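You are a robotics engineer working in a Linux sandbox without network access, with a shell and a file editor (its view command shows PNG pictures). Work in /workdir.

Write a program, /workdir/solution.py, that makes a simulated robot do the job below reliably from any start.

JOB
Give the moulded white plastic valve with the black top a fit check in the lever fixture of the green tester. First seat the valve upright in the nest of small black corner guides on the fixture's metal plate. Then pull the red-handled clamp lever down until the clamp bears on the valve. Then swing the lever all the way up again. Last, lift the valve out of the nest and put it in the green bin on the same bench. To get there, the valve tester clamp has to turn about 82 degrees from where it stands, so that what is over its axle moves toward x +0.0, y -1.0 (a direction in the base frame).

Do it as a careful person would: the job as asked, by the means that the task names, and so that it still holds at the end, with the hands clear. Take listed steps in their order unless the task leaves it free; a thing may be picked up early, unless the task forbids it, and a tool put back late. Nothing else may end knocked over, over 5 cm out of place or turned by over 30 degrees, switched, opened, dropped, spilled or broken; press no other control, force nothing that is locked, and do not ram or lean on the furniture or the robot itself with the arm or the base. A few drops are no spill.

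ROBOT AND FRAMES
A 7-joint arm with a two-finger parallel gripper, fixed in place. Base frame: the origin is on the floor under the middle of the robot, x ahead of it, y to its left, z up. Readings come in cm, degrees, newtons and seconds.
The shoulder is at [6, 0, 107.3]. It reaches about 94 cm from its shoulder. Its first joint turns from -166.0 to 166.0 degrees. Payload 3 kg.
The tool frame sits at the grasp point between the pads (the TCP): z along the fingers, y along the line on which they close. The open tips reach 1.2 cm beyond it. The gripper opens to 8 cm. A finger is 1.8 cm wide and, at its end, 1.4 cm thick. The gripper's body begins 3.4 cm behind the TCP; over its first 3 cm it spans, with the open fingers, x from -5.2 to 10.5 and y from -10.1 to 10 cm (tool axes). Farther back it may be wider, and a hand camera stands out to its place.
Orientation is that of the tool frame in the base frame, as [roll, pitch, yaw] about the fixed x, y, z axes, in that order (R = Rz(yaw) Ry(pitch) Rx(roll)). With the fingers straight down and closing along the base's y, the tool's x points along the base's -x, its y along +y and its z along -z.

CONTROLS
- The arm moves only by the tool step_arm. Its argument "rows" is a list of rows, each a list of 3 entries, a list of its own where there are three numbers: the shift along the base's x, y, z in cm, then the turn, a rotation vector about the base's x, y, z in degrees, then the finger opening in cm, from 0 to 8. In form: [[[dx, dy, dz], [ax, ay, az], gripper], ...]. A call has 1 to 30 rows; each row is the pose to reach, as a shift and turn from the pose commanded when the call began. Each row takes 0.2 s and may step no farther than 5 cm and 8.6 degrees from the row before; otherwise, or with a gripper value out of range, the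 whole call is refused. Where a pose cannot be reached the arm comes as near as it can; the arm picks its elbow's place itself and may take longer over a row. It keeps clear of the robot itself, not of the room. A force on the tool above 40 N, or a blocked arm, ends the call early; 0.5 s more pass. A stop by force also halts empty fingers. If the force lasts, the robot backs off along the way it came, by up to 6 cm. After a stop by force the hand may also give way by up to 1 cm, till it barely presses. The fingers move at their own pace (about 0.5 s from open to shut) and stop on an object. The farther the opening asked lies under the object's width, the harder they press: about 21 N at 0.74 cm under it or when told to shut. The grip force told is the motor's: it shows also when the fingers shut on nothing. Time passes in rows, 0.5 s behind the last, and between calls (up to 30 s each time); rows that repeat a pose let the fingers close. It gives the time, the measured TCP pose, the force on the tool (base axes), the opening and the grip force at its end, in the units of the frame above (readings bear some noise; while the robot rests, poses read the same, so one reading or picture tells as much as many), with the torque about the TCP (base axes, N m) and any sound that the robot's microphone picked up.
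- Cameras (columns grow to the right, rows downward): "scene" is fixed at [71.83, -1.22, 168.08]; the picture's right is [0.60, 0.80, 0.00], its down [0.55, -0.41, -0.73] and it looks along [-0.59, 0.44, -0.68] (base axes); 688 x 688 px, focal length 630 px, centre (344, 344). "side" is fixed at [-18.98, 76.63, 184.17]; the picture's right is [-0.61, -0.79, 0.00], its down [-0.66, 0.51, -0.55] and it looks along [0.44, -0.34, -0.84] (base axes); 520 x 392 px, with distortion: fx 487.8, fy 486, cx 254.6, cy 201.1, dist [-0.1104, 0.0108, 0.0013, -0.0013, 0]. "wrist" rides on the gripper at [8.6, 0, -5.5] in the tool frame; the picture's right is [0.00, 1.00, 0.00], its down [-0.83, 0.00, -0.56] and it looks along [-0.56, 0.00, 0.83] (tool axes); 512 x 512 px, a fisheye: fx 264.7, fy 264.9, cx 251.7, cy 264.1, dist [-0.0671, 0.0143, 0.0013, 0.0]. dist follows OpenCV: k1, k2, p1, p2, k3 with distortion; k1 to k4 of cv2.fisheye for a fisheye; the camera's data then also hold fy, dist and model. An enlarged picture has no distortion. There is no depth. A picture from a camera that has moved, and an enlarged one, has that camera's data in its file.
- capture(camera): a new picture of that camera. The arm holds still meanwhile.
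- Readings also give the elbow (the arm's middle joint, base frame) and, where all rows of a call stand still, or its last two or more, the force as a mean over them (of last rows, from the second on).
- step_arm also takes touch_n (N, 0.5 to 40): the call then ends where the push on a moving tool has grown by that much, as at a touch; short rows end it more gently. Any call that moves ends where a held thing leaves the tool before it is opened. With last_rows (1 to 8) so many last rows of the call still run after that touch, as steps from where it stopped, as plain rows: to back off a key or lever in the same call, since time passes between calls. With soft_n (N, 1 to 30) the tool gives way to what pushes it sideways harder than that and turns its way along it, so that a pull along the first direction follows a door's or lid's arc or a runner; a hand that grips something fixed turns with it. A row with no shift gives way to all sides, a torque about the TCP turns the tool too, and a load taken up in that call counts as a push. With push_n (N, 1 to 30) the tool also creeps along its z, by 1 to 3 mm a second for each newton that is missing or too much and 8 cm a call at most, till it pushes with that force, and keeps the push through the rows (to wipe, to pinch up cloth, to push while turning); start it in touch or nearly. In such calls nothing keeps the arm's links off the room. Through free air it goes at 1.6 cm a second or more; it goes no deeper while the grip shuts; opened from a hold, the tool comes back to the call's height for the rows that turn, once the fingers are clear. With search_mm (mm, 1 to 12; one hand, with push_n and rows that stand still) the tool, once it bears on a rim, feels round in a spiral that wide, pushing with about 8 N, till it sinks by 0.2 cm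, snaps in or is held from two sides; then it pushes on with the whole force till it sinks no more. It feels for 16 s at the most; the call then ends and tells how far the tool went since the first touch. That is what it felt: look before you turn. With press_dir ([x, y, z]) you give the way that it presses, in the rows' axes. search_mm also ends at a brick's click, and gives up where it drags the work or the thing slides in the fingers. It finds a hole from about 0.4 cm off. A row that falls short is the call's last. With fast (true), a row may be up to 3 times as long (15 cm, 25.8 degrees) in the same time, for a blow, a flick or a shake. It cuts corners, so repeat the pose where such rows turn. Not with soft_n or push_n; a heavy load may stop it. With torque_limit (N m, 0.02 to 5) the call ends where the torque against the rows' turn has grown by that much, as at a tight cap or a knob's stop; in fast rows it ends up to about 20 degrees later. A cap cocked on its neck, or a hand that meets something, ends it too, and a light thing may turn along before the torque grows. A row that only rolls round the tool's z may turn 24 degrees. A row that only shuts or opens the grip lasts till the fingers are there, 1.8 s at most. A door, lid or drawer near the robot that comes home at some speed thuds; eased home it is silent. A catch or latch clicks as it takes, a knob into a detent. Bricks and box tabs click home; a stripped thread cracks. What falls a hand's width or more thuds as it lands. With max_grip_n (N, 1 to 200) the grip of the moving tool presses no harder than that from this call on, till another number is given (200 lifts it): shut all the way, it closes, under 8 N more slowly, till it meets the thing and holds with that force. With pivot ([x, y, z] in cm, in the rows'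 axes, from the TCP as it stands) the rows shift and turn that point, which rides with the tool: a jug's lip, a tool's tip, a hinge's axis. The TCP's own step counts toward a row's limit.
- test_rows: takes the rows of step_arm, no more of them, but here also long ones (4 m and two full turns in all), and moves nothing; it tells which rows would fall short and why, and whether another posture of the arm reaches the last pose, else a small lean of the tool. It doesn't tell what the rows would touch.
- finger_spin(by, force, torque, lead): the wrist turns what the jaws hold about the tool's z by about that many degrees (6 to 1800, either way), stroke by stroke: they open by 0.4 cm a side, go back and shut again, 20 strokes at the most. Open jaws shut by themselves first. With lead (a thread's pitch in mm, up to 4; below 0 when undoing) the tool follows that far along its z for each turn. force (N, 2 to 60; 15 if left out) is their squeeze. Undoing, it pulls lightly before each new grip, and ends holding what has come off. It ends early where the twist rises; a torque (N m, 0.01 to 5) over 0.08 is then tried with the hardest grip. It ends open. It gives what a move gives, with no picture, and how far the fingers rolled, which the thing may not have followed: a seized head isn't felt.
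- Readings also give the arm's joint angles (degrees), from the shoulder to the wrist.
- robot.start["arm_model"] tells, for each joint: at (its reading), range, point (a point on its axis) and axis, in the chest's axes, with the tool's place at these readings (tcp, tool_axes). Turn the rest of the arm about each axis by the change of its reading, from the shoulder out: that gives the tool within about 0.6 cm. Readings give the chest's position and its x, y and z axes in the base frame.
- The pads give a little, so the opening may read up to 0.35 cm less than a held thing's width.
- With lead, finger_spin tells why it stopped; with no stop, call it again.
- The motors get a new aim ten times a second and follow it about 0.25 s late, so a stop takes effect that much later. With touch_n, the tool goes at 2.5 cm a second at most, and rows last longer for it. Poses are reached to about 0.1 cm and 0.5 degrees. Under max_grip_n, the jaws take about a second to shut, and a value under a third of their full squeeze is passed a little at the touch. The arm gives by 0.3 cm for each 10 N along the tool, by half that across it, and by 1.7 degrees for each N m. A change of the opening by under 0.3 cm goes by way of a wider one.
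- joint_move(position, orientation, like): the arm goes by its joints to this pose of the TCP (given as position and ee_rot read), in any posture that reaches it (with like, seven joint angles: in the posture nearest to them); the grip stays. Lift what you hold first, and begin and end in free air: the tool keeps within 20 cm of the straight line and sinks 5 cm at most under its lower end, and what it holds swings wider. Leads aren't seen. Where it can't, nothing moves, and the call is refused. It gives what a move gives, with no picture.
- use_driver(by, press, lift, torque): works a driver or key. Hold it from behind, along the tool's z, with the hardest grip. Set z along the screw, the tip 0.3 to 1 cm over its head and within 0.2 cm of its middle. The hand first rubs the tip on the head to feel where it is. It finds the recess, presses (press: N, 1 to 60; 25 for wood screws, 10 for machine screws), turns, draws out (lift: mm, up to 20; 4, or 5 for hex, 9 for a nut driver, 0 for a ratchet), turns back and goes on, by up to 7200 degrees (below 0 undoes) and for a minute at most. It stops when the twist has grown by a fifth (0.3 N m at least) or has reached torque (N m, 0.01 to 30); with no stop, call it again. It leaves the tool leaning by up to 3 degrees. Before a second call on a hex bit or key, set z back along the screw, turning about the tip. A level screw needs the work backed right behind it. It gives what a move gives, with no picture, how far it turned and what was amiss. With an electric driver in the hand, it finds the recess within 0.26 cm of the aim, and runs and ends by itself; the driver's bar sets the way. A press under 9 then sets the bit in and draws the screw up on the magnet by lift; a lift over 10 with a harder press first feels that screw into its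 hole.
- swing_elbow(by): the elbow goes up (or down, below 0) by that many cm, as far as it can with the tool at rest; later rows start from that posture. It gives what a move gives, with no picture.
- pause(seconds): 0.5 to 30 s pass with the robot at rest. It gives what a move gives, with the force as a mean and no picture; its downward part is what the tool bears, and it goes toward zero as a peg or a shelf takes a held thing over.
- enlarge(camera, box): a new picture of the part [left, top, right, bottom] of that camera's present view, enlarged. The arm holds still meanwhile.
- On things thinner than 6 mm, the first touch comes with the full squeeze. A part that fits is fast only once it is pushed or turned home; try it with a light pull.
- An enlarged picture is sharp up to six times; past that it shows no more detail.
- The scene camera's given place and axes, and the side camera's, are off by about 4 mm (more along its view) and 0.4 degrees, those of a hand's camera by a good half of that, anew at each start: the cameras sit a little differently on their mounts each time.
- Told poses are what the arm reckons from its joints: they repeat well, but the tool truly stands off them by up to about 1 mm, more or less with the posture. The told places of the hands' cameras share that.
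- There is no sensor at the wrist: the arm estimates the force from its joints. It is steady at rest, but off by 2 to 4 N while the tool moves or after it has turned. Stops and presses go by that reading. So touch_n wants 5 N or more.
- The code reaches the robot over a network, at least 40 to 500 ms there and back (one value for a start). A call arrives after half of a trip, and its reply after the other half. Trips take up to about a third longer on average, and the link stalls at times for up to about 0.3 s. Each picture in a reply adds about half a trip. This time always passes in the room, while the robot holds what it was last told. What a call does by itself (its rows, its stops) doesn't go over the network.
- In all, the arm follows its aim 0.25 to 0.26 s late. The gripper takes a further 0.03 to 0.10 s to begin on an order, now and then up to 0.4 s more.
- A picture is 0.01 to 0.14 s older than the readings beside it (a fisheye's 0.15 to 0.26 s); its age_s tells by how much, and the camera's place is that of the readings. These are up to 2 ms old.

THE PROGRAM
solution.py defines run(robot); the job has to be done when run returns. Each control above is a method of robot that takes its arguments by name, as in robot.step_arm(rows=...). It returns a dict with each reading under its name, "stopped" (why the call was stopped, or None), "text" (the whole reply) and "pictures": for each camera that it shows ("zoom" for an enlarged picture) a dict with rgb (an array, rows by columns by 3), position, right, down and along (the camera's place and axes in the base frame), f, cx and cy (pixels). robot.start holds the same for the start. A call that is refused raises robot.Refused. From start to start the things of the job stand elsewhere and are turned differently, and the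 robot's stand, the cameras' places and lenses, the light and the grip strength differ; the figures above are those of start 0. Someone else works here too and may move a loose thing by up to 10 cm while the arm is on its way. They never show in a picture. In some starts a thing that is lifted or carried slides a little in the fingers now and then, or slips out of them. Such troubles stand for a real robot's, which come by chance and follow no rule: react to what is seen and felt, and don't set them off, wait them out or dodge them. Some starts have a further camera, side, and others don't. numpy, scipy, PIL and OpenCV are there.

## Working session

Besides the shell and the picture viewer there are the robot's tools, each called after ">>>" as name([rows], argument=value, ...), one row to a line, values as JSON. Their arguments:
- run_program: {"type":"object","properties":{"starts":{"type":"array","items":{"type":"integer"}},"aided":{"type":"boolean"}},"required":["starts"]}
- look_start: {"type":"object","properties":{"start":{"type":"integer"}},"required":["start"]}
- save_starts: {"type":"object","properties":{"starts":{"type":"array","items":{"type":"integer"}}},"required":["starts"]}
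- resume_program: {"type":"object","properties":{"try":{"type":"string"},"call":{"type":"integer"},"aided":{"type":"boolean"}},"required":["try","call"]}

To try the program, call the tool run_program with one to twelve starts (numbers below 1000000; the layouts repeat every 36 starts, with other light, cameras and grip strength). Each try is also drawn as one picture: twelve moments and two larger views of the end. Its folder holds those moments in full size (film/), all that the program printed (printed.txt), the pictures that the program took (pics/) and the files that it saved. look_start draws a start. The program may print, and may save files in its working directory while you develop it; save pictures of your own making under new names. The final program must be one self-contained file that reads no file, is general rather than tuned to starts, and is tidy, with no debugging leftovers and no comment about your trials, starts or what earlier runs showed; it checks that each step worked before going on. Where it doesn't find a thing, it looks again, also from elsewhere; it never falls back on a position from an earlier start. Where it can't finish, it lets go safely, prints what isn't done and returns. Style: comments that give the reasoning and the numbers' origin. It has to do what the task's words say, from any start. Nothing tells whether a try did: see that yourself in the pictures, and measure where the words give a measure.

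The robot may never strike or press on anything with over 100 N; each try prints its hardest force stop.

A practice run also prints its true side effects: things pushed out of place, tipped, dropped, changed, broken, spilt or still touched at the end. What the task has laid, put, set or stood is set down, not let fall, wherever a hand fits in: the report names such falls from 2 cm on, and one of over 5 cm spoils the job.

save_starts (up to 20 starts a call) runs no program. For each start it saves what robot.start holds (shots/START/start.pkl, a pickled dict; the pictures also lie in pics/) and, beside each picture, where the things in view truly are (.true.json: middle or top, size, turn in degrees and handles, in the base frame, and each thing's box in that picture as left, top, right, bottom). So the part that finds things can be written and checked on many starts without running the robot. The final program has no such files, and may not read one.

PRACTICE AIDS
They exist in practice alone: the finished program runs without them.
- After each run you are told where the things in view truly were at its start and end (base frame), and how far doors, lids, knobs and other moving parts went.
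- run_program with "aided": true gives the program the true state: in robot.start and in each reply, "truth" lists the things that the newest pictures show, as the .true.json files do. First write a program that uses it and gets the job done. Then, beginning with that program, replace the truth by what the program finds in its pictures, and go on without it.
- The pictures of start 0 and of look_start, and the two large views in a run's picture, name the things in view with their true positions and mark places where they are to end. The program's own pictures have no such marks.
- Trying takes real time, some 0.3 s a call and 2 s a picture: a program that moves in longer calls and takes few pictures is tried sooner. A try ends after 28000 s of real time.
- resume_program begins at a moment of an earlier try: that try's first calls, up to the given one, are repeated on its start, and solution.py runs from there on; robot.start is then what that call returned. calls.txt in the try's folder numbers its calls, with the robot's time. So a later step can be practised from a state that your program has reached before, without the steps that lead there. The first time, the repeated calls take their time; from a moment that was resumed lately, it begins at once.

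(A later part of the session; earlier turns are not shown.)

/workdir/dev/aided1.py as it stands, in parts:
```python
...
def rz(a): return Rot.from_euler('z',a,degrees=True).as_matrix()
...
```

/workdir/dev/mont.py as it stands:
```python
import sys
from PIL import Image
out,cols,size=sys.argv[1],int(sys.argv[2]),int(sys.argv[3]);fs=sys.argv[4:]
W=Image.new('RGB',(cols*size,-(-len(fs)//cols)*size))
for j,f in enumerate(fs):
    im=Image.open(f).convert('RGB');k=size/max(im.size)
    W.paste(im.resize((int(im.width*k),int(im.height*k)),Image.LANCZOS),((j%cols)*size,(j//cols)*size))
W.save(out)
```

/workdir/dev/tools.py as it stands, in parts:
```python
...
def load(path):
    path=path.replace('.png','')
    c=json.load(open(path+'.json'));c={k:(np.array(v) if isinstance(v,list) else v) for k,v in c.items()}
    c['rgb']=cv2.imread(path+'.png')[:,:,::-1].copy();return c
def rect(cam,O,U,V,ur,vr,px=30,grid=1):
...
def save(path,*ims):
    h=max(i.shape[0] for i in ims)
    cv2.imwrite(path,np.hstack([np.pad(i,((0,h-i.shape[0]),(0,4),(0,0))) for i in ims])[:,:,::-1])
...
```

View /workdir/pics/m_wrist.png

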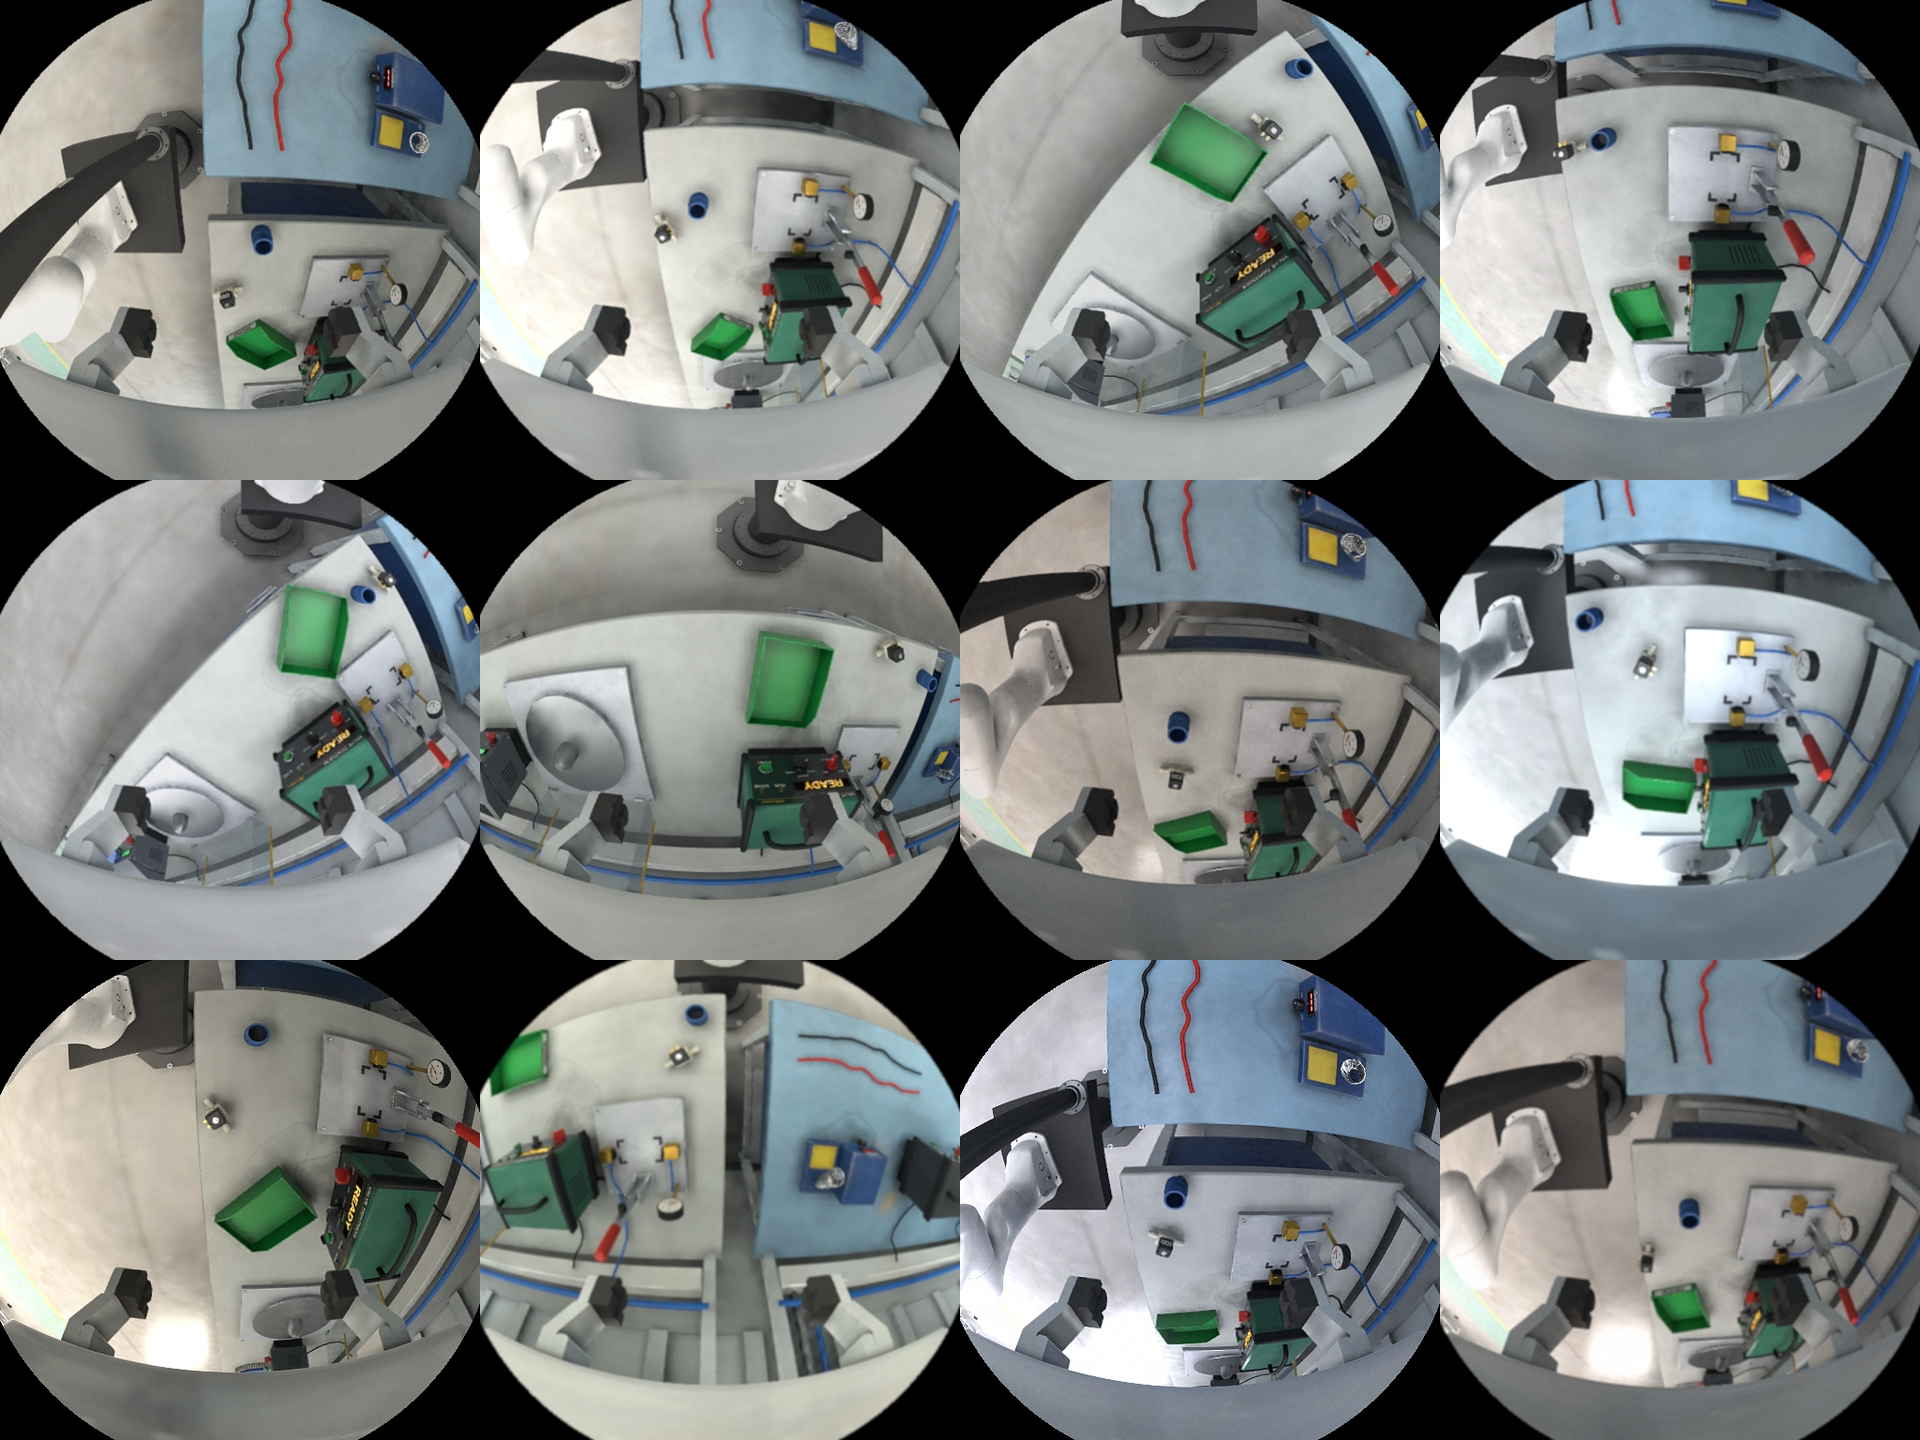

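```bash
cd /workdir; cat > dev/t1.py <<'E'
import sys; sys.path.insert(0,'dev')
from tools import *
import pickle
L=pickle.load(open('runs/007_start26/log.pkl','rb'))
ims=[]
for i in (9,8):
    l=L[i];c=list(l['pics'].values())[0];R=Rot.from_euler('xyz',l['ee_rot'],degrees=True).as_matrix();p=np.array(l['position'])
    print(l['width'])
    ims.append(rect(c,p+R[:,0]*.9,R[:,1],R[:,2],(-9,9),(-5,3),px=50))
save('pics/f.png',np.vstack(ims))
l=L[18];c=list(l['pics'].values())[0];t=[t for t in l['truth'] if t['name']=='parts bin' and t['centre'][2]<100][0];print(t)
B=rz(t['yaw']);O=np.array(t['centre'])-[0,0,3]
save('pics/b.png',rect(c,O+B@[7,0,0],B[:,1],[0,0,1],(-12,12),(-2,8),px=30),rect(c,O+B@[-7,0,0],B[:,1],[0,0,1],(-12,12),(-2,8),px=30),rect(c,O+[0,0,6],B[:,1],-B[:,0],(-12,12),(-9,9),px=20))
E
python dev/t1.py; python -c "
import cv2,numpy as np
a=cv2.imread('pics/f.png');b=cv2.imread('pics/b.png');w=max(a.shape[1],b.shape[1])
cv2.imwrite('pics/fb.png',np.vstack([np.pad(x,((0,0),(0,w-x.shape[1]),(0,0))) for x in(a,b)]))"
```

```text
2.19
5.03
{'name': 'parts bin', 'centre': [68.9, 45.9, 88.0], 'size': [14.0, 20.0, 6.0], 'yaw': 150.0, 'tilt': 0, 'foot_top_z': [85.0, 91.0]}
```

View /workdir/pics/fb.png

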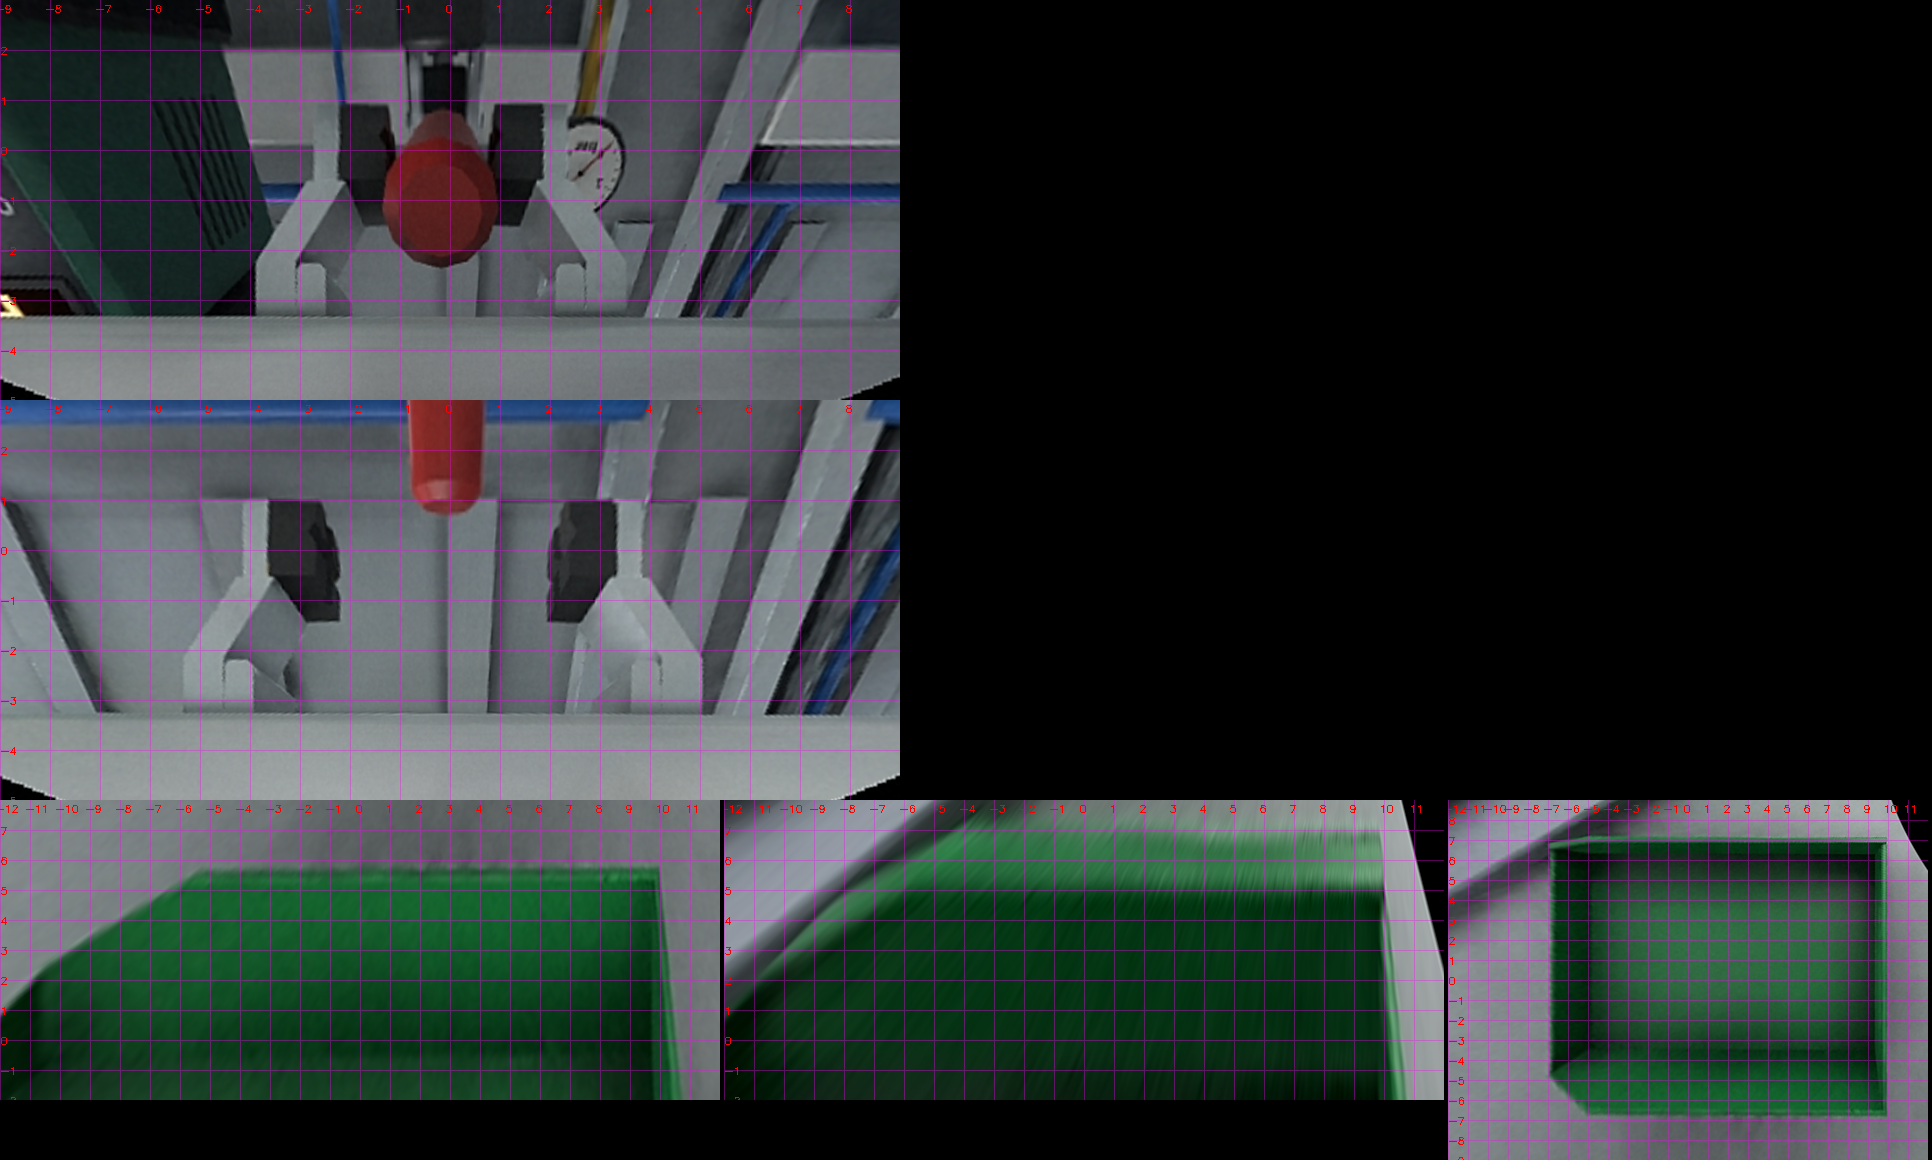

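```bash
cd /workdir; cat > dev/collect.py <<'E'
import numpy as np, cv2, pickle
from scipy.spatial.transform import Rotation as Rot
def unit(v):
    v=np.asarray(v,float); return v/np.linalg.norm(v)
def rz(a): return Rot.from_euler('z',a,degrees=True).as_matrix()
def rx(a): return Rot.from_euler('x',a,degrees=True).as_matrix()
def project(cam,P):
    P=np.atleast_2d(P)-cam['position']
    x,y,z=P@cam['right'],P@cam['down'],P@cam['along']
    f=cam['f'];fy=cam.get('fy',f)
    r=np.hypot(x,y)+1e-12;t=np.arctan2(r,z);k=cam['dist']
    td=t*(1+k[0]*t**2+k[1]*t**4+k[2]*t**6+k[3]*t**8)
    return np.stack([cam['cx']+f*x/r*td,cam['cy']+fy*y/r*td],1)
DOWN=np.diag([-1.,1,-1])
def hand(yaw,lean): return rz(yaw)@rx(lean)@rz(90)@DOWN
LOG=[]
class Arm:
    def __init__(s,robot): s.r=robot;s.last=robot.start;s.g=8.0;s.T={};s.see(robot.start)
    def see(s,r):
        for t in r.get('truth',[]):
            if t.get('centre',[0,0,0])[2]<125: s.T[t['name']]=t
    @property
    def p(s): return np.array(s.last['position'],float)
    @property
    def R(s): return Rot.from_euler('xyz',s.last['ee_rot'],degrees=True).as_matrix()
    def mk(s,poses): return [[(p-s.p).tolist(),Rot.from_matrix(R@s.R.T).as_rotvec(degrees=True).tolist(),s.g] for p,R in poses]
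    def rows(s,poses,g=None,**kw):
        if g is not None: s.g=g
        for i in range(0,len(poses),30):
            rows=s.mk(poses[i:i+30]) if i==0 else s.mk(poses[i:i+30])
            s.last=s.r.step_arm(rows=rows,**kw);s.see(s.last)
            if s.last['stopped']: print('STOP',s.last['stopped'][:50],s.last['position']);return False
        e=np.linalg.norm(s.p-poses[-1][0])
        if e>.3: print('SHORT',e,s.last['text']);return False
        return True
    def line(s,p,R=None,step=4):
        p=np.array(p,float);R=s.R if R is None else R
        rv=Rot.from_matrix(R@s.R.T).as_rotvec()
        n=max(1,int(np.ceil(max(np.linalg.norm(p-s.p)/step,np.degrees(np.linalg.norm(rv))/8))))
        return [(s.p+(p-s.p)*t,Rot.from_rotvec(rv*t).as_matrix()@s.R) for t in np.arange(1,n+1)/n]+[(p,R)]
    def go(s,p,R=None,g=None,step=4,**kw): return s.rows(s.line(p,R,step),g,**kw)
    def test(s,poses):
        r=s.r.test_rows(rows=s.mk(poses)[:30]);return r.get('would fall short')
    def keep(s,tag,r):
        s.see(r);LOG.append(dict(tag=tag,pics=r['pictures'],truth=r['truth'],T=dict(s.T),position=s.last['position'],ee_rot=s.last['ee_rot'],width=s.last['width']))
    def snap(s,tag): s.keep(tag,s.r.capture(camera='wrist'))
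    def zoom(s,tag,P,half):
        st=s.r.start;c=dict(st['pictures']['wrist']);Q=s.R@Rot.from_euler('xyz',st['ee_rot'],degrees=True).as_matrix().T
        c['position']=s.p+Q@(np.array(c['position'])-st['position'])
        for k in('right','down','along'): c[k]=Q@c[k]
        u=project(c,P)[0];h=half*c['f']/np.linalg.norm(P-c['position'])
        s.keep(tag,s.r.enlarge(camera='wrist',box=[int(max(0,u[0]-h)),int(max(0,u[1]-h)),int(min(512,u[0]+h)),int(min(512,u[1]+h))]))
def fk(robot,q):
    m=robot.start['arm_model'];R=np.eye(3);t=np.zeros(3)
    for a,p,ax,x in zip(m['at'],m['point'],m['axis'],q):
        Q=Rot.from_rotvec(unit(ax)*(x-a),degrees=True).as_matrix();p=np.array(p)
        t=t+R@(p-Q@p);R=R@Q
    C=np.array(robot.start['chest axes']).T
    return C@(R@m['tcp']+t)+robot.start['chest position'],C@R@np.array(m['tool_axes']).T
def jm(A,q):
    p,R=fk(A.r,q)
    try:
        A.last=r=A.r.joint_move(position=p.tolist(),orientation=Rot.from_matrix(R).as_euler('xyz',degrees=True).tolist(),like=list(q))
        print('OK',r['clock'],np.round(r['joint angles']),r['stopped']);return True
    except A.r.Refused as e:
        print('REFUSED',q,str(e)[:90]);return False
L=14;G=4.8
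def valve(A): return np.array(A.T['solenoid valve']['centre'])-[0,0,3.3]
def pick(A):
    for k in range(3):
        t=A.T['solenoid valve'];v=valve(A)
        if t['tilt']>10: print('TIPPED',t);A.go(v+[0,0,18]);A.zoom('tipped',v+[0,0,3.3],8);return False
        rad=np.degrees(np.arctan2(v[1],v[0]-6))-90
        R=hand(rad+(t['yaw']-rad+90)%180-90,L)
        A.go(v+[0,0,G]-R[:,2]*7,R,g=5.2);A.zoom('pregrasp',v+[0,0,3],8)
        if np.linalg.norm(valve(A)-v)<.3: break
        print('MOVED',valve(A)-v)
    A.go(v+[0,0,G],step=2);A.rows([(A.p,A.R)],g=0)
    return True
def rel(A):
    t=A.T['solenoid valve'];print('held',A.last['clock'],np.round(A.R.T@(np.array(t['centre'])-A.p),1),t['tilt'],A.last['width'])
def run(robot):
    try: job(robot)
    finally: pickle.dump(LOG,open('log.pkl','wb'))
def job(robot):
    A=Arm(robot);T=A.T;T0=dict(T)
    n=T['valve tester nest'];N=np.array(n['top']);fy=n['yaw'];F=rz(fy)
    over=N+F@[8,-22,32],hand(fy,0)
    bad=A.test(A.line(*over))
    if bad:
        print('blocked',str(bad)[:150])
        for q in ([150,-55,0,90,0,140,90],[150,-70,0,110,0,140,90],[60,-70,0,110,0,140,60],[60,-30,0,105,0,105,30]): jm(A,q)
    if not A.go(*over): return
    A.snap('over');A.zoom('overvalve',valve(A)+[0,0,3],9)
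    A.go(N+F@[0,-9,15],hand(fy,L));A.zoom('nest',N,11)
    if not pick(A): return
    ok=A.go(A.p+[0,0,6.5],step=3) and A.go(N+F@[0,-10,G+4.5],hand(fy,L),step=3) and A.go(N+F@[0,0,G+1.3],step=3)
    rel(A)
    if ok and A.last['width']>1:
        A.zoom('held',A.p+[0,0,-2],8)
        A.go(N+F@[0,0,G-0.5],step=.3,touch_n=6);A.rows([(A.p,A.R)],g=5.2)
        A.go(A.p-A.R[:,2]*7,step=3);A.zoom('seated',N+[0,0,2],9)
    else:
        A.go(A.p+[0,0,8],g=5.2);A.snap('lost')
    if not pick(A): return
    b=np.array(T['parts bin']['centre'])-[0,0,3]
    ok=A.go(A.p+[0,0,1.5],step=3) and A.go(N+F@[0,-20,G+5.5],hand(fy,L),step=3) and A.go(b+[0,0,G+7.5],step=3)
    rel(A)
    A.snap('binheld')
    if ok and A.last['width']>1:
        A.go(b+[0,0,G+1.5],step=3);A.go(b+[0,0,G-0.2],step=.3,touch_n=6);A.rows([(A.p,A.R)],g=5.2)
        A.go(A.p-A.R[:,2]*7,step=3);A.zoom('binvalve',b+[0,0,3],8)
    A.go(b+[0,0,26],hand(fy,0),g=8);A.snap('end')
    for k in ('solenoid valve','parts bin','hose cuff'):
        if k in T0: print(k,T0[k]['centre'],T[k]['centre'],T[k]['tilt'])
E
cp dev/collect.py solution.py
```

```text
(no output)
```

>>> run_program(starts=[12,25,47,6], aided=true)

```text
start 12: the program ran to its end; ended at 58 s after 37 calls; force stops 0; side effects: none; picture: runs/012_start12/film.png
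truly, at the start (base frame, cm): solenoid valve middle [22.2, 32.3, 88.3], turned -160.0 degrees; valve tester nest top [15.0, 63.0, 87.0], turned 0.0 degrees; valve tester clamp middle [15.0, 69.5, 106.8], turned to 85.0 degrees (shut -3.0, open 85.0); parts bin middle [57.8, 41.7, 88.0], turned 120.0 degrees; hose cuff middle [9.7, 38.0, 87.7], turned 90.0 degrees
truly, at the end (base frame, cm): solenoid valve middle [57.8, 41.8, 88.6], turned -180.0 degrees; valve tester nest top [15.0, 63.0, 87.0], turned 0.0 degrees; valve tester clamp middle [15.0, 69.5, 106.8], turned to 85.0 degrees (shut -3.0, open 85.0); parts bin middle [57.8, 41.7, 88.0], turned 120.0 degrees; valve tester start button middle [47.3, 55.4, 95.0], slid to -0.0 (shut 0.0, open 0.4); valve tester air dial middle [39.5, 54.9, 95.0], turned to 0.0 degrees (shut 0.0, open 120.0); valve tester power switch middle [31.7, 54.9, 95.0], turned to 90.0 degrees (shut 0.0, open 90.0)
truly, parts that move: valve tester clamp turns from -3 (shut) to 85 (open) degrees: 85 at the start, 85 to 85 on the way, 85 at the end; valve tester power switch turns from 0 (shut) to 90 (open) degrees: 90 at the start, 90 to 90 on the way, 90 at the end; valve tester air dial turns from 0 (shut) to 120 (open) degrees: 0 at the start, 0 to 0 on the way, 0 at the end; valve tester start button slides from 0 (shut) to 4 (open) mm: -0 at the start, -0 to -0 on the way, -0 at the end; valve tester right sealing cup slides from 0 (shut) to 26 (open) mm: -0 at the start, -0 to -0 on the way, -0 at the end; valve tester left sealing cup slides from 0 (shut) to 26 (open) mm: -0 at the start, -0 to -0 on the way, -0 at the end; valve bench top drawer slides from 0 (shut) to 382 (open) mm: 0 at the start, 0 to 0 on the way,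 0 at the end; valve bench middle drawer slides from 0 (shut) to 382 (open) mm: 0 at the start, 0 to 0 on the way, 0 at the end
blocked row 3, 4, 5, 6, 7, 8, 9, 10, 11, 12, 13 (row 3: the arm would meet the robot's body; short by 3.0 cm and 7.0 degrees; another posture of the arm reach
OK 4.2 [142. -55.   0.  90.   1. 140.  83.] None
OK 5.8 [143. -70.   0. 110.   0. 140.  83.] None
OK 9.2 [ 57. -70.   0. 110.  -0. 140.  56.] None
OK 11.3 [ 58. -30.   1. 105.   1. 105.  29.] None
held 29.6 [ 0.3 -0.1  1.4] 0 3.19
STOP stopped in row 7: the force on the tool changed by [15.03, 63.01, 91.77]
held 48.3 [ 0.4 -0.   1.5] 0 3.19
STOP stopped in row 7: the force on the tool changed by [57.8, 41.78, 90.15]
solenoid valve [22.2, 32.3, 88.3] [57.8, 41.8, 88.6] 0
parts bin [57.8, 41.7, 88.0] [57.8, 41.7, 88.0] 0
hose cuff [9.7, 38.0, 87.7] [9.7, 38.0, 87.7] 0

start 25: the program ran to its end; ended at 46 s after 33 calls; force stops 0; side effects: none; picture: runs/012_start25/film.png
truly, at the start (base frame, cm): solenoid valve middle [3.4, 38.0, 88.3], turned -164.0 degrees; valve tester nest top [15.0, 63.0, 87.0], turned 0.0 degrees; valve tester clamp middle [15.0, 69.5, 106.8], turned to 85.0 degrees (shut -3.0, open 85.0); parts bin middle [35.6, 40.1, 88.0], turned -150.0 degrees; hose cuff middle [1.0, 31.8, 87.7], turned 90.0 degrees; cable offcut middle [-41.0, 34.1, 85.4]; cable offcut middle [-41.0, 41.0, 85.4]
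truly, at the end (base frame, cm): solenoid valve middle [35.7, 40.0, 88.6], turned 180.0 degrees; valve tester nest top [15.0, 63.0, 87.0], turned 0.0 degrees; valve tester clamp middle [15.0, 69.5, 106.8], turned to 85.0 degrees (shut -3.0, open 85.0); parts bin middle [35.6, 40.1, 88.0], turned -150.0 degrees; valve tester power switch middle [31.7, 54.9, 95.0], turned to 90.0 degrees (shut 0.0, open 90.0); valve tester air dial middle [39.5, 54.9, 95.0], turned to 0.0 degrees (shut 0.0, open 120.0); valve tester start button middle [47.3, 55.4, 95.0], slid to -0.0 (shut 0.0, open 0.4); valve tester right sealing cup middle [22.0, 63.0, 88.7], slid to -0.0 (shut 0.0, open 2.6); valve tester left sealing cup middle [8.0, 63.0, 88.7], slid to -0.0 (shut 0.0, open 2.6); hose cuff middle [1.0, 31.8, 87.7], turned 90.0 degrees
truly, parts that move: valve tester clamp turns from -3 (shut) to 85 (open) degrees: 85 at the start, 85 to 85 on the way, 85 at the end; valve tester power switch turns from 0 (shut) to 90 (open) degrees: 90 at the start, 90 to 90 on the way, 90 at the end; valve tester air dial turns from 0 (shut) to 120 (open) degrees: 0 at the start, 0 to 0 on the way, 0 at the end; valve tester start button slides from 0 (shut) to 4 (open) mm: -0 at the start, -0 to -0 on the way, -0 at the end; valve tester right sealing cup slides from 0 (shut) to 26 (open) mm: -0 at the start, -0 to -0 on the way, -0 at the end; valve tester left sealing cup slides from 0 (shut) to 26 (open) mm: -0 at the start, -0 to -0 on the way, -0 at the end; valve bench middle drawer slides from 0 (shut) to 382 (open) mm: 0 at the start, 0 to 0 on the way, 0 at the end
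blocked row 4, 5, 6, 7, 8, 9, 10, 11, 12, 13 (row 4: the arm would meet the robot's body; short by 1.2 cm and 2.0 degrees; another posture of the arm reaches 
OK 3.5 [142. -55.   0.  90.   1. 140.  84.] None
OK 5.0 [143. -70.   0. 110.   0. 140.  83.] None
OK 8.3 [ 56. -70.   0. 110.  -0. 140.  56.] None
OK 10.3 [ 58. -30.   2. 105.   1. 105.  29.] None
STOP stopped in row 8: the held thing left the tool; th [13.4, 50.99, 96.27]
held 24.7 [11.6  8.2  5.4] 0 0.0
held 36.9 [ 0.5 -0.1  1.5] 0 3.2
STOP stopped in row 6: the force on the tool changed by [35.65, 40.09, 90.13]
solenoid valve [3.4, 38.0, 88.3] [35.7, 40.0, 88.6] 0
parts bin [35.6, 40.1, 88.0] [35.6, 40.1, 88.0] 0
hose cuff [1.0, 31.8, 87.7] [1.0, 31.8, 87.7] 0

start 47: the program ran to its end; ended at 4 s after 6 calls; force stops 0; side effects: none; picture: runs/012_start47/film.png
truly, at the start (base frame, cm): solenoid valve middle [28.7, 32.9, 88.3], turned 174.0 degrees; valve tester nest top [20.0, 68.0, 87.0], turned 0.0 degrees; valve tester clamp middle [20.0, 74.5, 106.8], turned to 85.0 degrees (shut -3.0, open 85.0); parts bin middle [53.0, 42.2, 88.0], turned -72.0 degrees
truly, at the end (base frame, cm): solenoid valve middle [28.7, 32.9, 88.3], turned 174.0 degrees; valve tester nest top [20.0, 68.0, 87.0], turned 0.0 degrees; valve tester clamp middle [20.0, 74.5, 106.8], turned to 85.0 degrees (shut -3.0, open 85.0); parts bin middle [53.0, 42.2, 88.0], turned -72.0 degrees; hose cuff middle [14.8, 43.0, 87.7], turned 90.0 degrees
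truly, parts that move: valve tester clamp turns from -3 (shut) to 85 (open) degrees: 85 at the start, 85 to 85 on the way, 85 at the end
blocked row 4, 5, 6, 7, 8, 9, 10, 11, 12, 13 (row 4: the arm would meet the robot's body; short by 3.7 cm and 7.0 degrees; another posture of the arm reaches 
REFUSED [150, -55, 0, 90, 0, 140, 90] it found no way there; nothing moved
REFUSED [150, -70, 0, 110, 0, 140, 90] it found no way there; nothing moved
REFUSED [60, -70, 0, 110, 0, 140, 60] it found no way there; nothing moved
REFUSED [60, -30, 0, 105, 0, 105, 30] it found no way there; nothing moved
SHORT 33.45450044463376 clock: 4.0
position: [-4.46, 40.04, 124.48]
ee_rot: [179.8, -0.1, -157.5]
contact_force: [-0.1, -0.4, 1.6]
wrist_torque: [0.07, -0.03, -0.08]
width: 8.01
grip_force: 0.0
joint angles: [-14.9, -89.0, 37.4, 110.7, 64.2, 137.5, 20.0]
elbow: [-23.11, 12.91, 114.41]
out of reach, approached as far as the arm can: row 4 (row 4: the arm would meet the robot's body; short by 3.7 cm and 7.0 degrees)
joints allow a turn about the tool's z of: [10.0, 0.0]
chest position: [0.01, -0.0, 107.28]
chest axes: [[1.0, -0.0001, 0.0], [0.0001, 1.0, 0.0], [0.0, 0.0, 1.0]]

start 6: the program ran to its end; ended at 43 s after 33 calls; force stops 0; side effects: none; picture: runs/012_start6/film.png
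truly, at the start (base frame, cm): solenoid valve middle [28.9, 36.8, 88.3], turned -102.0 degrees; valve tester nest top [20.0, 63.0, 87.0], turned 0.0 degrees; valve tester clamp middle [20.0, 69.5, 106.8], turned to 85.0 degrees (shut -3.0, open 85.0); parts bin middle [57.0, 39.8, 88.0], turned 26.0 degrees; hose cuff middle [15.0, 38.0, 87.7], turned 90.0 degrees; valve tester left sealing cup middle [13.0, 63.0, 88.7], slid to -0.0 (shut 0.0, open 2.6)
truly, at the end (base frame, cm): solenoid valve middle [57.1, 39.8, 88.6], turned 0.0 degrees; valve tester nest top [20.0, 63.0, 87.0], turned 0.0 degrees; valve tester clamp middle [20.0, 69.5, 106.8], turned to 85.0 degrees (shut -3.0, open 85.0); parts bin middle [57.0, 39.8, 88.0], turned 26.0 degrees; valve tester start button middle [52.3, 55.4, 95.0], slid to -0.0 (shut 0.0, open 0.4); valve tester air dial middle [44.5, 54.9, 95.0], turned to 0.0 degrees (shut 0.0, open 120.0); valve tester power switch middle [36.7, 54.9, 95.0], turned to 90.0 degrees (shut 0.0, open 90.0); valve tester right sealing cup middle [27.0, 63.0, 88.7], slid to -0.0 (shut 0.0, open 2.6)
truly, parts that move: valve tester clamp turns from -3 (shut) to 85 (open) degrees: 85 at the start, 85 to 85 on the way, 85 at the end; valve tester left sealing cup slides from 0 (shut) to 26 (open) mm: -0 at the start, -0 to -0 on the way, -0 at the end; valve tester power switch turns from 0 (shut) to 90 (open) degrees: 90 at the start, 90 to 90 on the way, 90 at the end; valve tester air dial turns from 0 (shut) to 120 (open) degrees: 0 at the start, 0 to 0 on the way, 0 at the end; valve tester start button slides from 0 (shut) to 4 (open) mm: -0 at the start, -0 to -0 on the way, -0 at the end; valve tester right sealing cup slides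 from 0 (shut) to 26 (open) mm: -0 at the start, -0 to -0 on the way, -0 at the end; valve bench top drawer slides from 0 (shut) to 382 (open) mm: 0 at the start, 0 to 0 on the way, 0 at the end; valve bench middle drawer slides from 0 (shut) to 382 (open) mm: 0 at the start, 0 to 0 on the way, 0 at the end
held 18.9 [0.4 0.1 1.5] 0 3.18
STOP stopped in row 6: the force on the tool changed by [19.98, 63.05, 91.88]
held 34.7 [ 0.3 -0.   1.5] 0 3.18
STOP stopped in row 7: the force on the tool changed by [57.07, 39.74, 90.06]
solenoid valve [28.9, 36.8, 88.3] [57.1, 39.8, 88.6] 0
parts bin [57.0, 39.8, 88.0] [57.0, 39.8, 88.0] 0
hose cuff [15.0, 38.0, 87.7] [15.0, 38.0, 87.7] 0
```

```bash
cd /workdir; cat > dev/kin.py <<'E'
import sys; sys.path.insert(0,'/workdir/dev'); sys.path.insert(0,'/workdir')
from base import *
import pickle
def chain(st,q):
    m=st['arm_model'];R=np.eye(3);t=np.zeros(3);P=[]
    C=np.array(st['chest axes']).T;o=np.array(st['chest position'])
    for a,p,ax,x in zip(m['at'],m['point'],m['axis'],q):
        Q=Rot.from_rotvec(unit(ax)*(x-a),degrees=True).as_matrix();p=np.array(p)
        P.append(C@(R@p+t)+o)
        t=t+R@(p-Q@p);R=R@Q
    return np.array(P),C@(R@m['tcp']+t)+o,C@R@np.array(m['tool_axes']).T
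if __name__=='__main__':
  for i in range(100):
    st=pickle.load(open(f'shots/{i}/start.pkl','rb'));q=st['joint angles']
    if q[4]>8:
        P,p,R=chain(st,q);print(i,np.round(q).astype(int).tolist(),'j3',P[2].round(0),'elbow',P[3].round(0),'wrist',P[4].round(0),'tcp',p.round(0))
E
python dev/kin.py; python dev/mont.py pics/m.png 3 600 shots/47/pics/000_scene.png shots/47/pics/000_side.png shots/47/pics/000_wrist.png shots/0/pics/000_scene.png shots/0/pics/000_side.png shots/71/pics/000_side.png
```

```text
0 [49, -40, 49, 110, 29, 98, 94] j3 [ -7. -15. 132.] elbow [ -9.  -8. 135.] wrist [-16.  29. 147.] tcp [-17.  38. 127.]
6 [63, -28, 32, 117, 14, 87, 91] j3 [ -1. -13. 135.] elbow [ -2.  -6. 138.] wrist [ -5.  33. 144.] tcp [ -5.  42. 124.]
7 [43, -14, 42, 98, 10, 93, 85] j3 [  0.  -5. 138.] elbow [  1.   3. 139.] wrist [  3.  41. 150.] tcp [  4.  49. 129.]
11 [80, -26, 22, 115, 9, 89, 100] j3 [  4. -13. 136.] elbow [  2.  -6. 139.] wrist [ -6.  32. 147.] tcp [ -7.  40. 126.]
12 [41, -52, 47, 119, 36, 100, 82] j3 [-13. -16. 127.] elbow [-14. -10. 131.] wrist [-14.  27. 145.] tcp [-13.  36. 124.]
19 [59, -32, 30, 113, 15, 95, 86] j3 [ -2. -14. 134.] elbow [ -3.  -7. 138.] wrist [ -3.  31. 149.] tcp [ -2.  39. 129.]
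25 [61, -36, 48, 115, 25, 91, 103] j3 [ -3. -16. 133.] elbow [ -6.  -9. 136.] wrist [-18.  27. 144.] tcp [-20.  36. 124.]
47 [50, -38, 48, 111, 28, 96, 94] j3 [ -7. -15. 132.] elbow [ -9.  -8. 135.] wrist [-15.  29. 147.] tcp [-15.  38. 126.]
54 [52, -18, 31, 99, 9, 96, 83] j3 [ -0.  -8. 137.] elbow [  1.   0. 140.] wrist [  4.  37. 152.] tcp [  5.  46. 131.]
57 [68, -28, 18, 112, 8, 94, 85] j3 [  0. -14. 135.] elbow [  1.  -6. 139.] wrist [  3.  31. 150.] tcp [  4.  40. 129.]
71 [60, -35, 46, 115, 24, 91, 100] j3 [ -3. -16. 133.] elbow [ -6.  -9. 136.] wrist [-16.  29. 144.] tcp [-17.  37. 124.]
72 [61, -15, 43, 106, 10, 86, 102] j3 [  2.  -7. 138.] elbow [ -0.   1. 139.] wrist [-10.  39. 144.] tcp [-11.  47. 124.]
79 [61, -35, 47, 115, 25, 91, 102] j3 [ -3. -16. 133.] elbow [ -6.  -9. 136.] wrist [-18.  28. 144.] tcp [-19.  36. 124.]
96 [61, -15, 43, 106, 10, 86, 102] j3 [  2.  -7. 138.] elbow [  0.   1. 139.] wrist [ -9.  39. 145.] tcp [-11.  47. 124.]
```

View /workdir/pics/m.png

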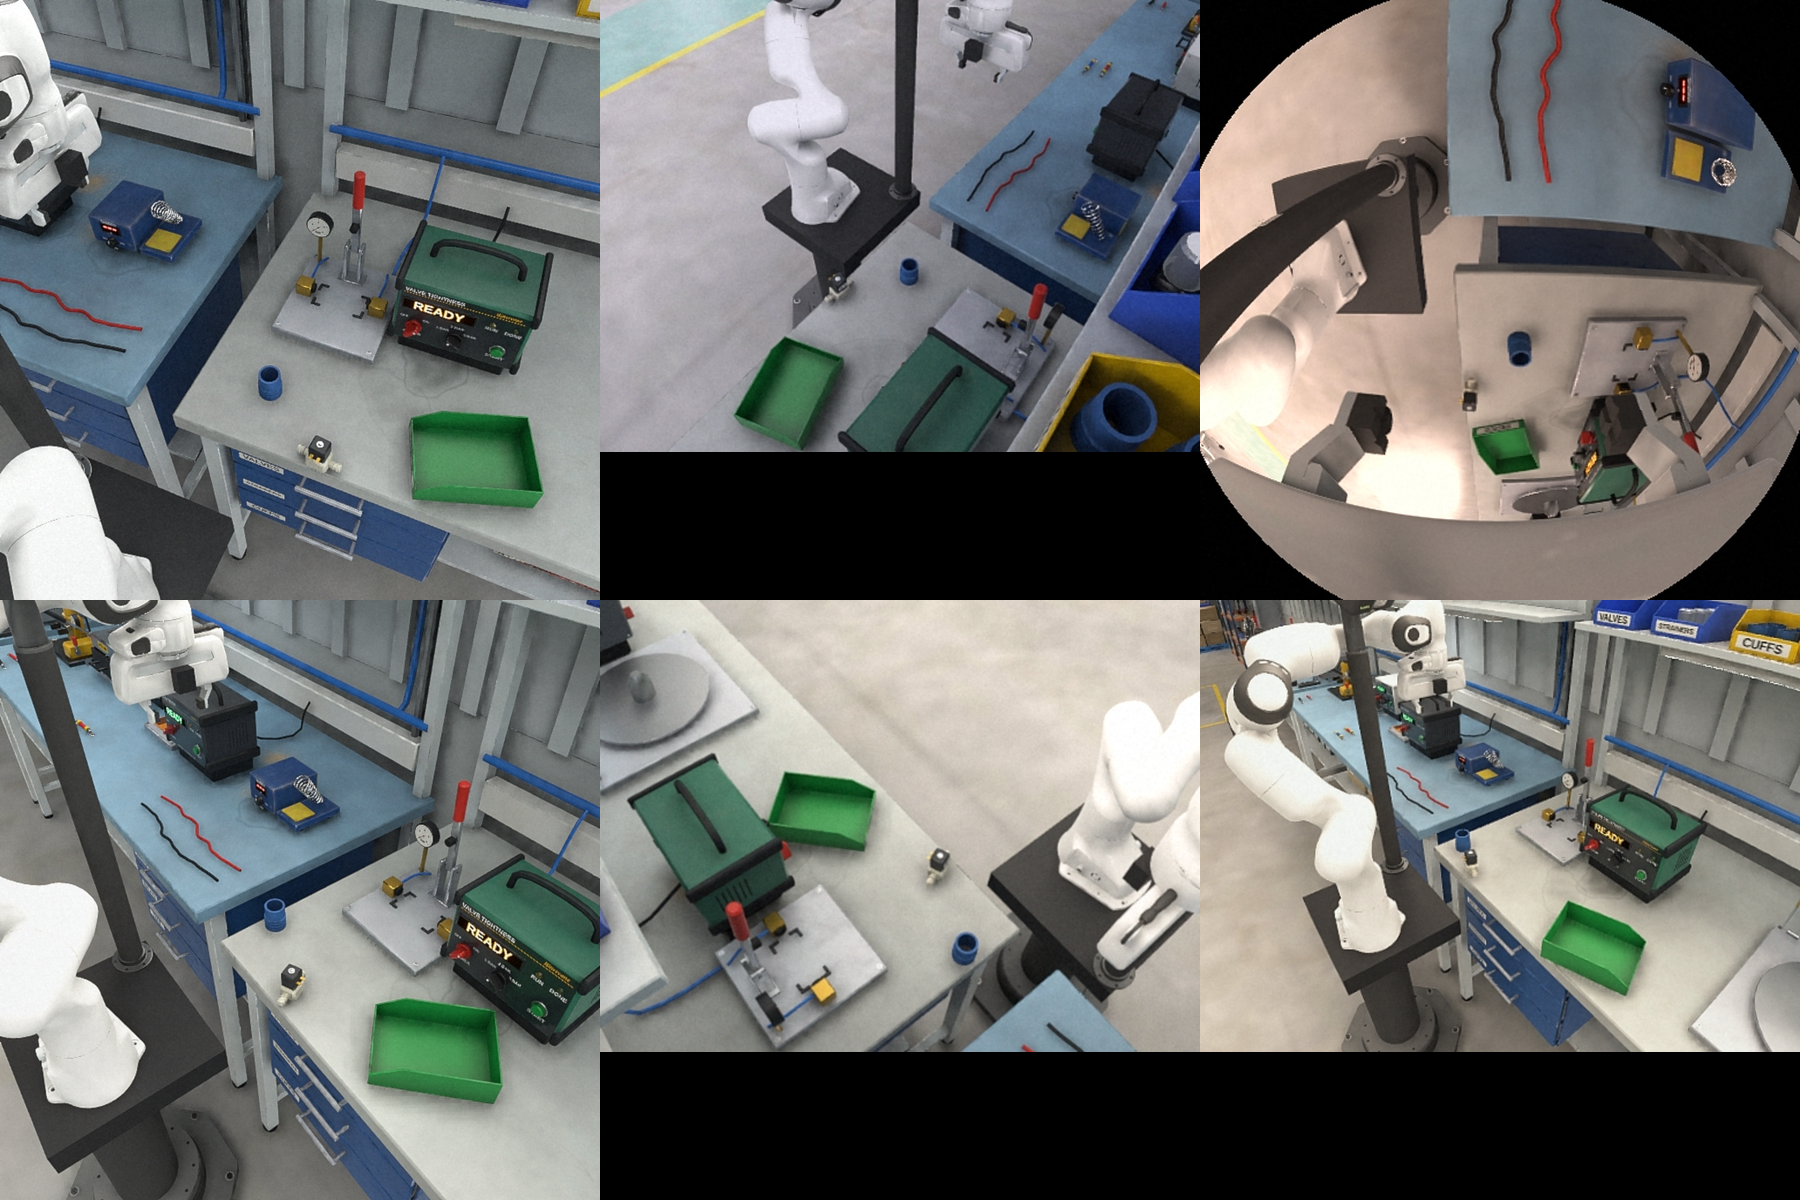

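```bash
cd /workdir; python - <<'E'
s=open('dev/collect.py').read()
s=s[:s.index('def job(robot):')]+'''def job(robot):
    A=Arm(robot);T=A.T
    n=T['valve tester nest'];N=np.array(n['top']);fy=n['yaw'];F=rz(fy)
    over=N+F@[8,-22,32],hand(fy,0)
    bad=A.test(A.line(*over))
    print('blocked',str(bad)[:60])
    if bad:
        S=np.array([6,0,0]);p=A.p-S;R=A.R;r=np.hypot(*p[:2]);az=np.degrees(np.arctan2(p[1],p[0]))
        poses=[(S+rz(az+(175-az)*t)@[r+(55-r)*min(1,3*t),0,p[2]+(135-p[2])*min(1,3*t)],rz((205-az)*t)@R) for t in np.arange(1,16)/15]
        print(A.test(poses));A.rows(poses+poses[-1:]);print(A.p,np.round(A.last['joint angles']),A.last['elbow'])
        for q in ([150,-55,0,90,0,140,90],[150,-70,0,110,0,140,90],[60,-70,0,110,0,140,60],[60,-30,0,105,0,105,30]): jm(A,q)
    print(A.test(A.line(*over)))
'''
open('solution.py','w').write(s)
E
```

```text
(no output)
```

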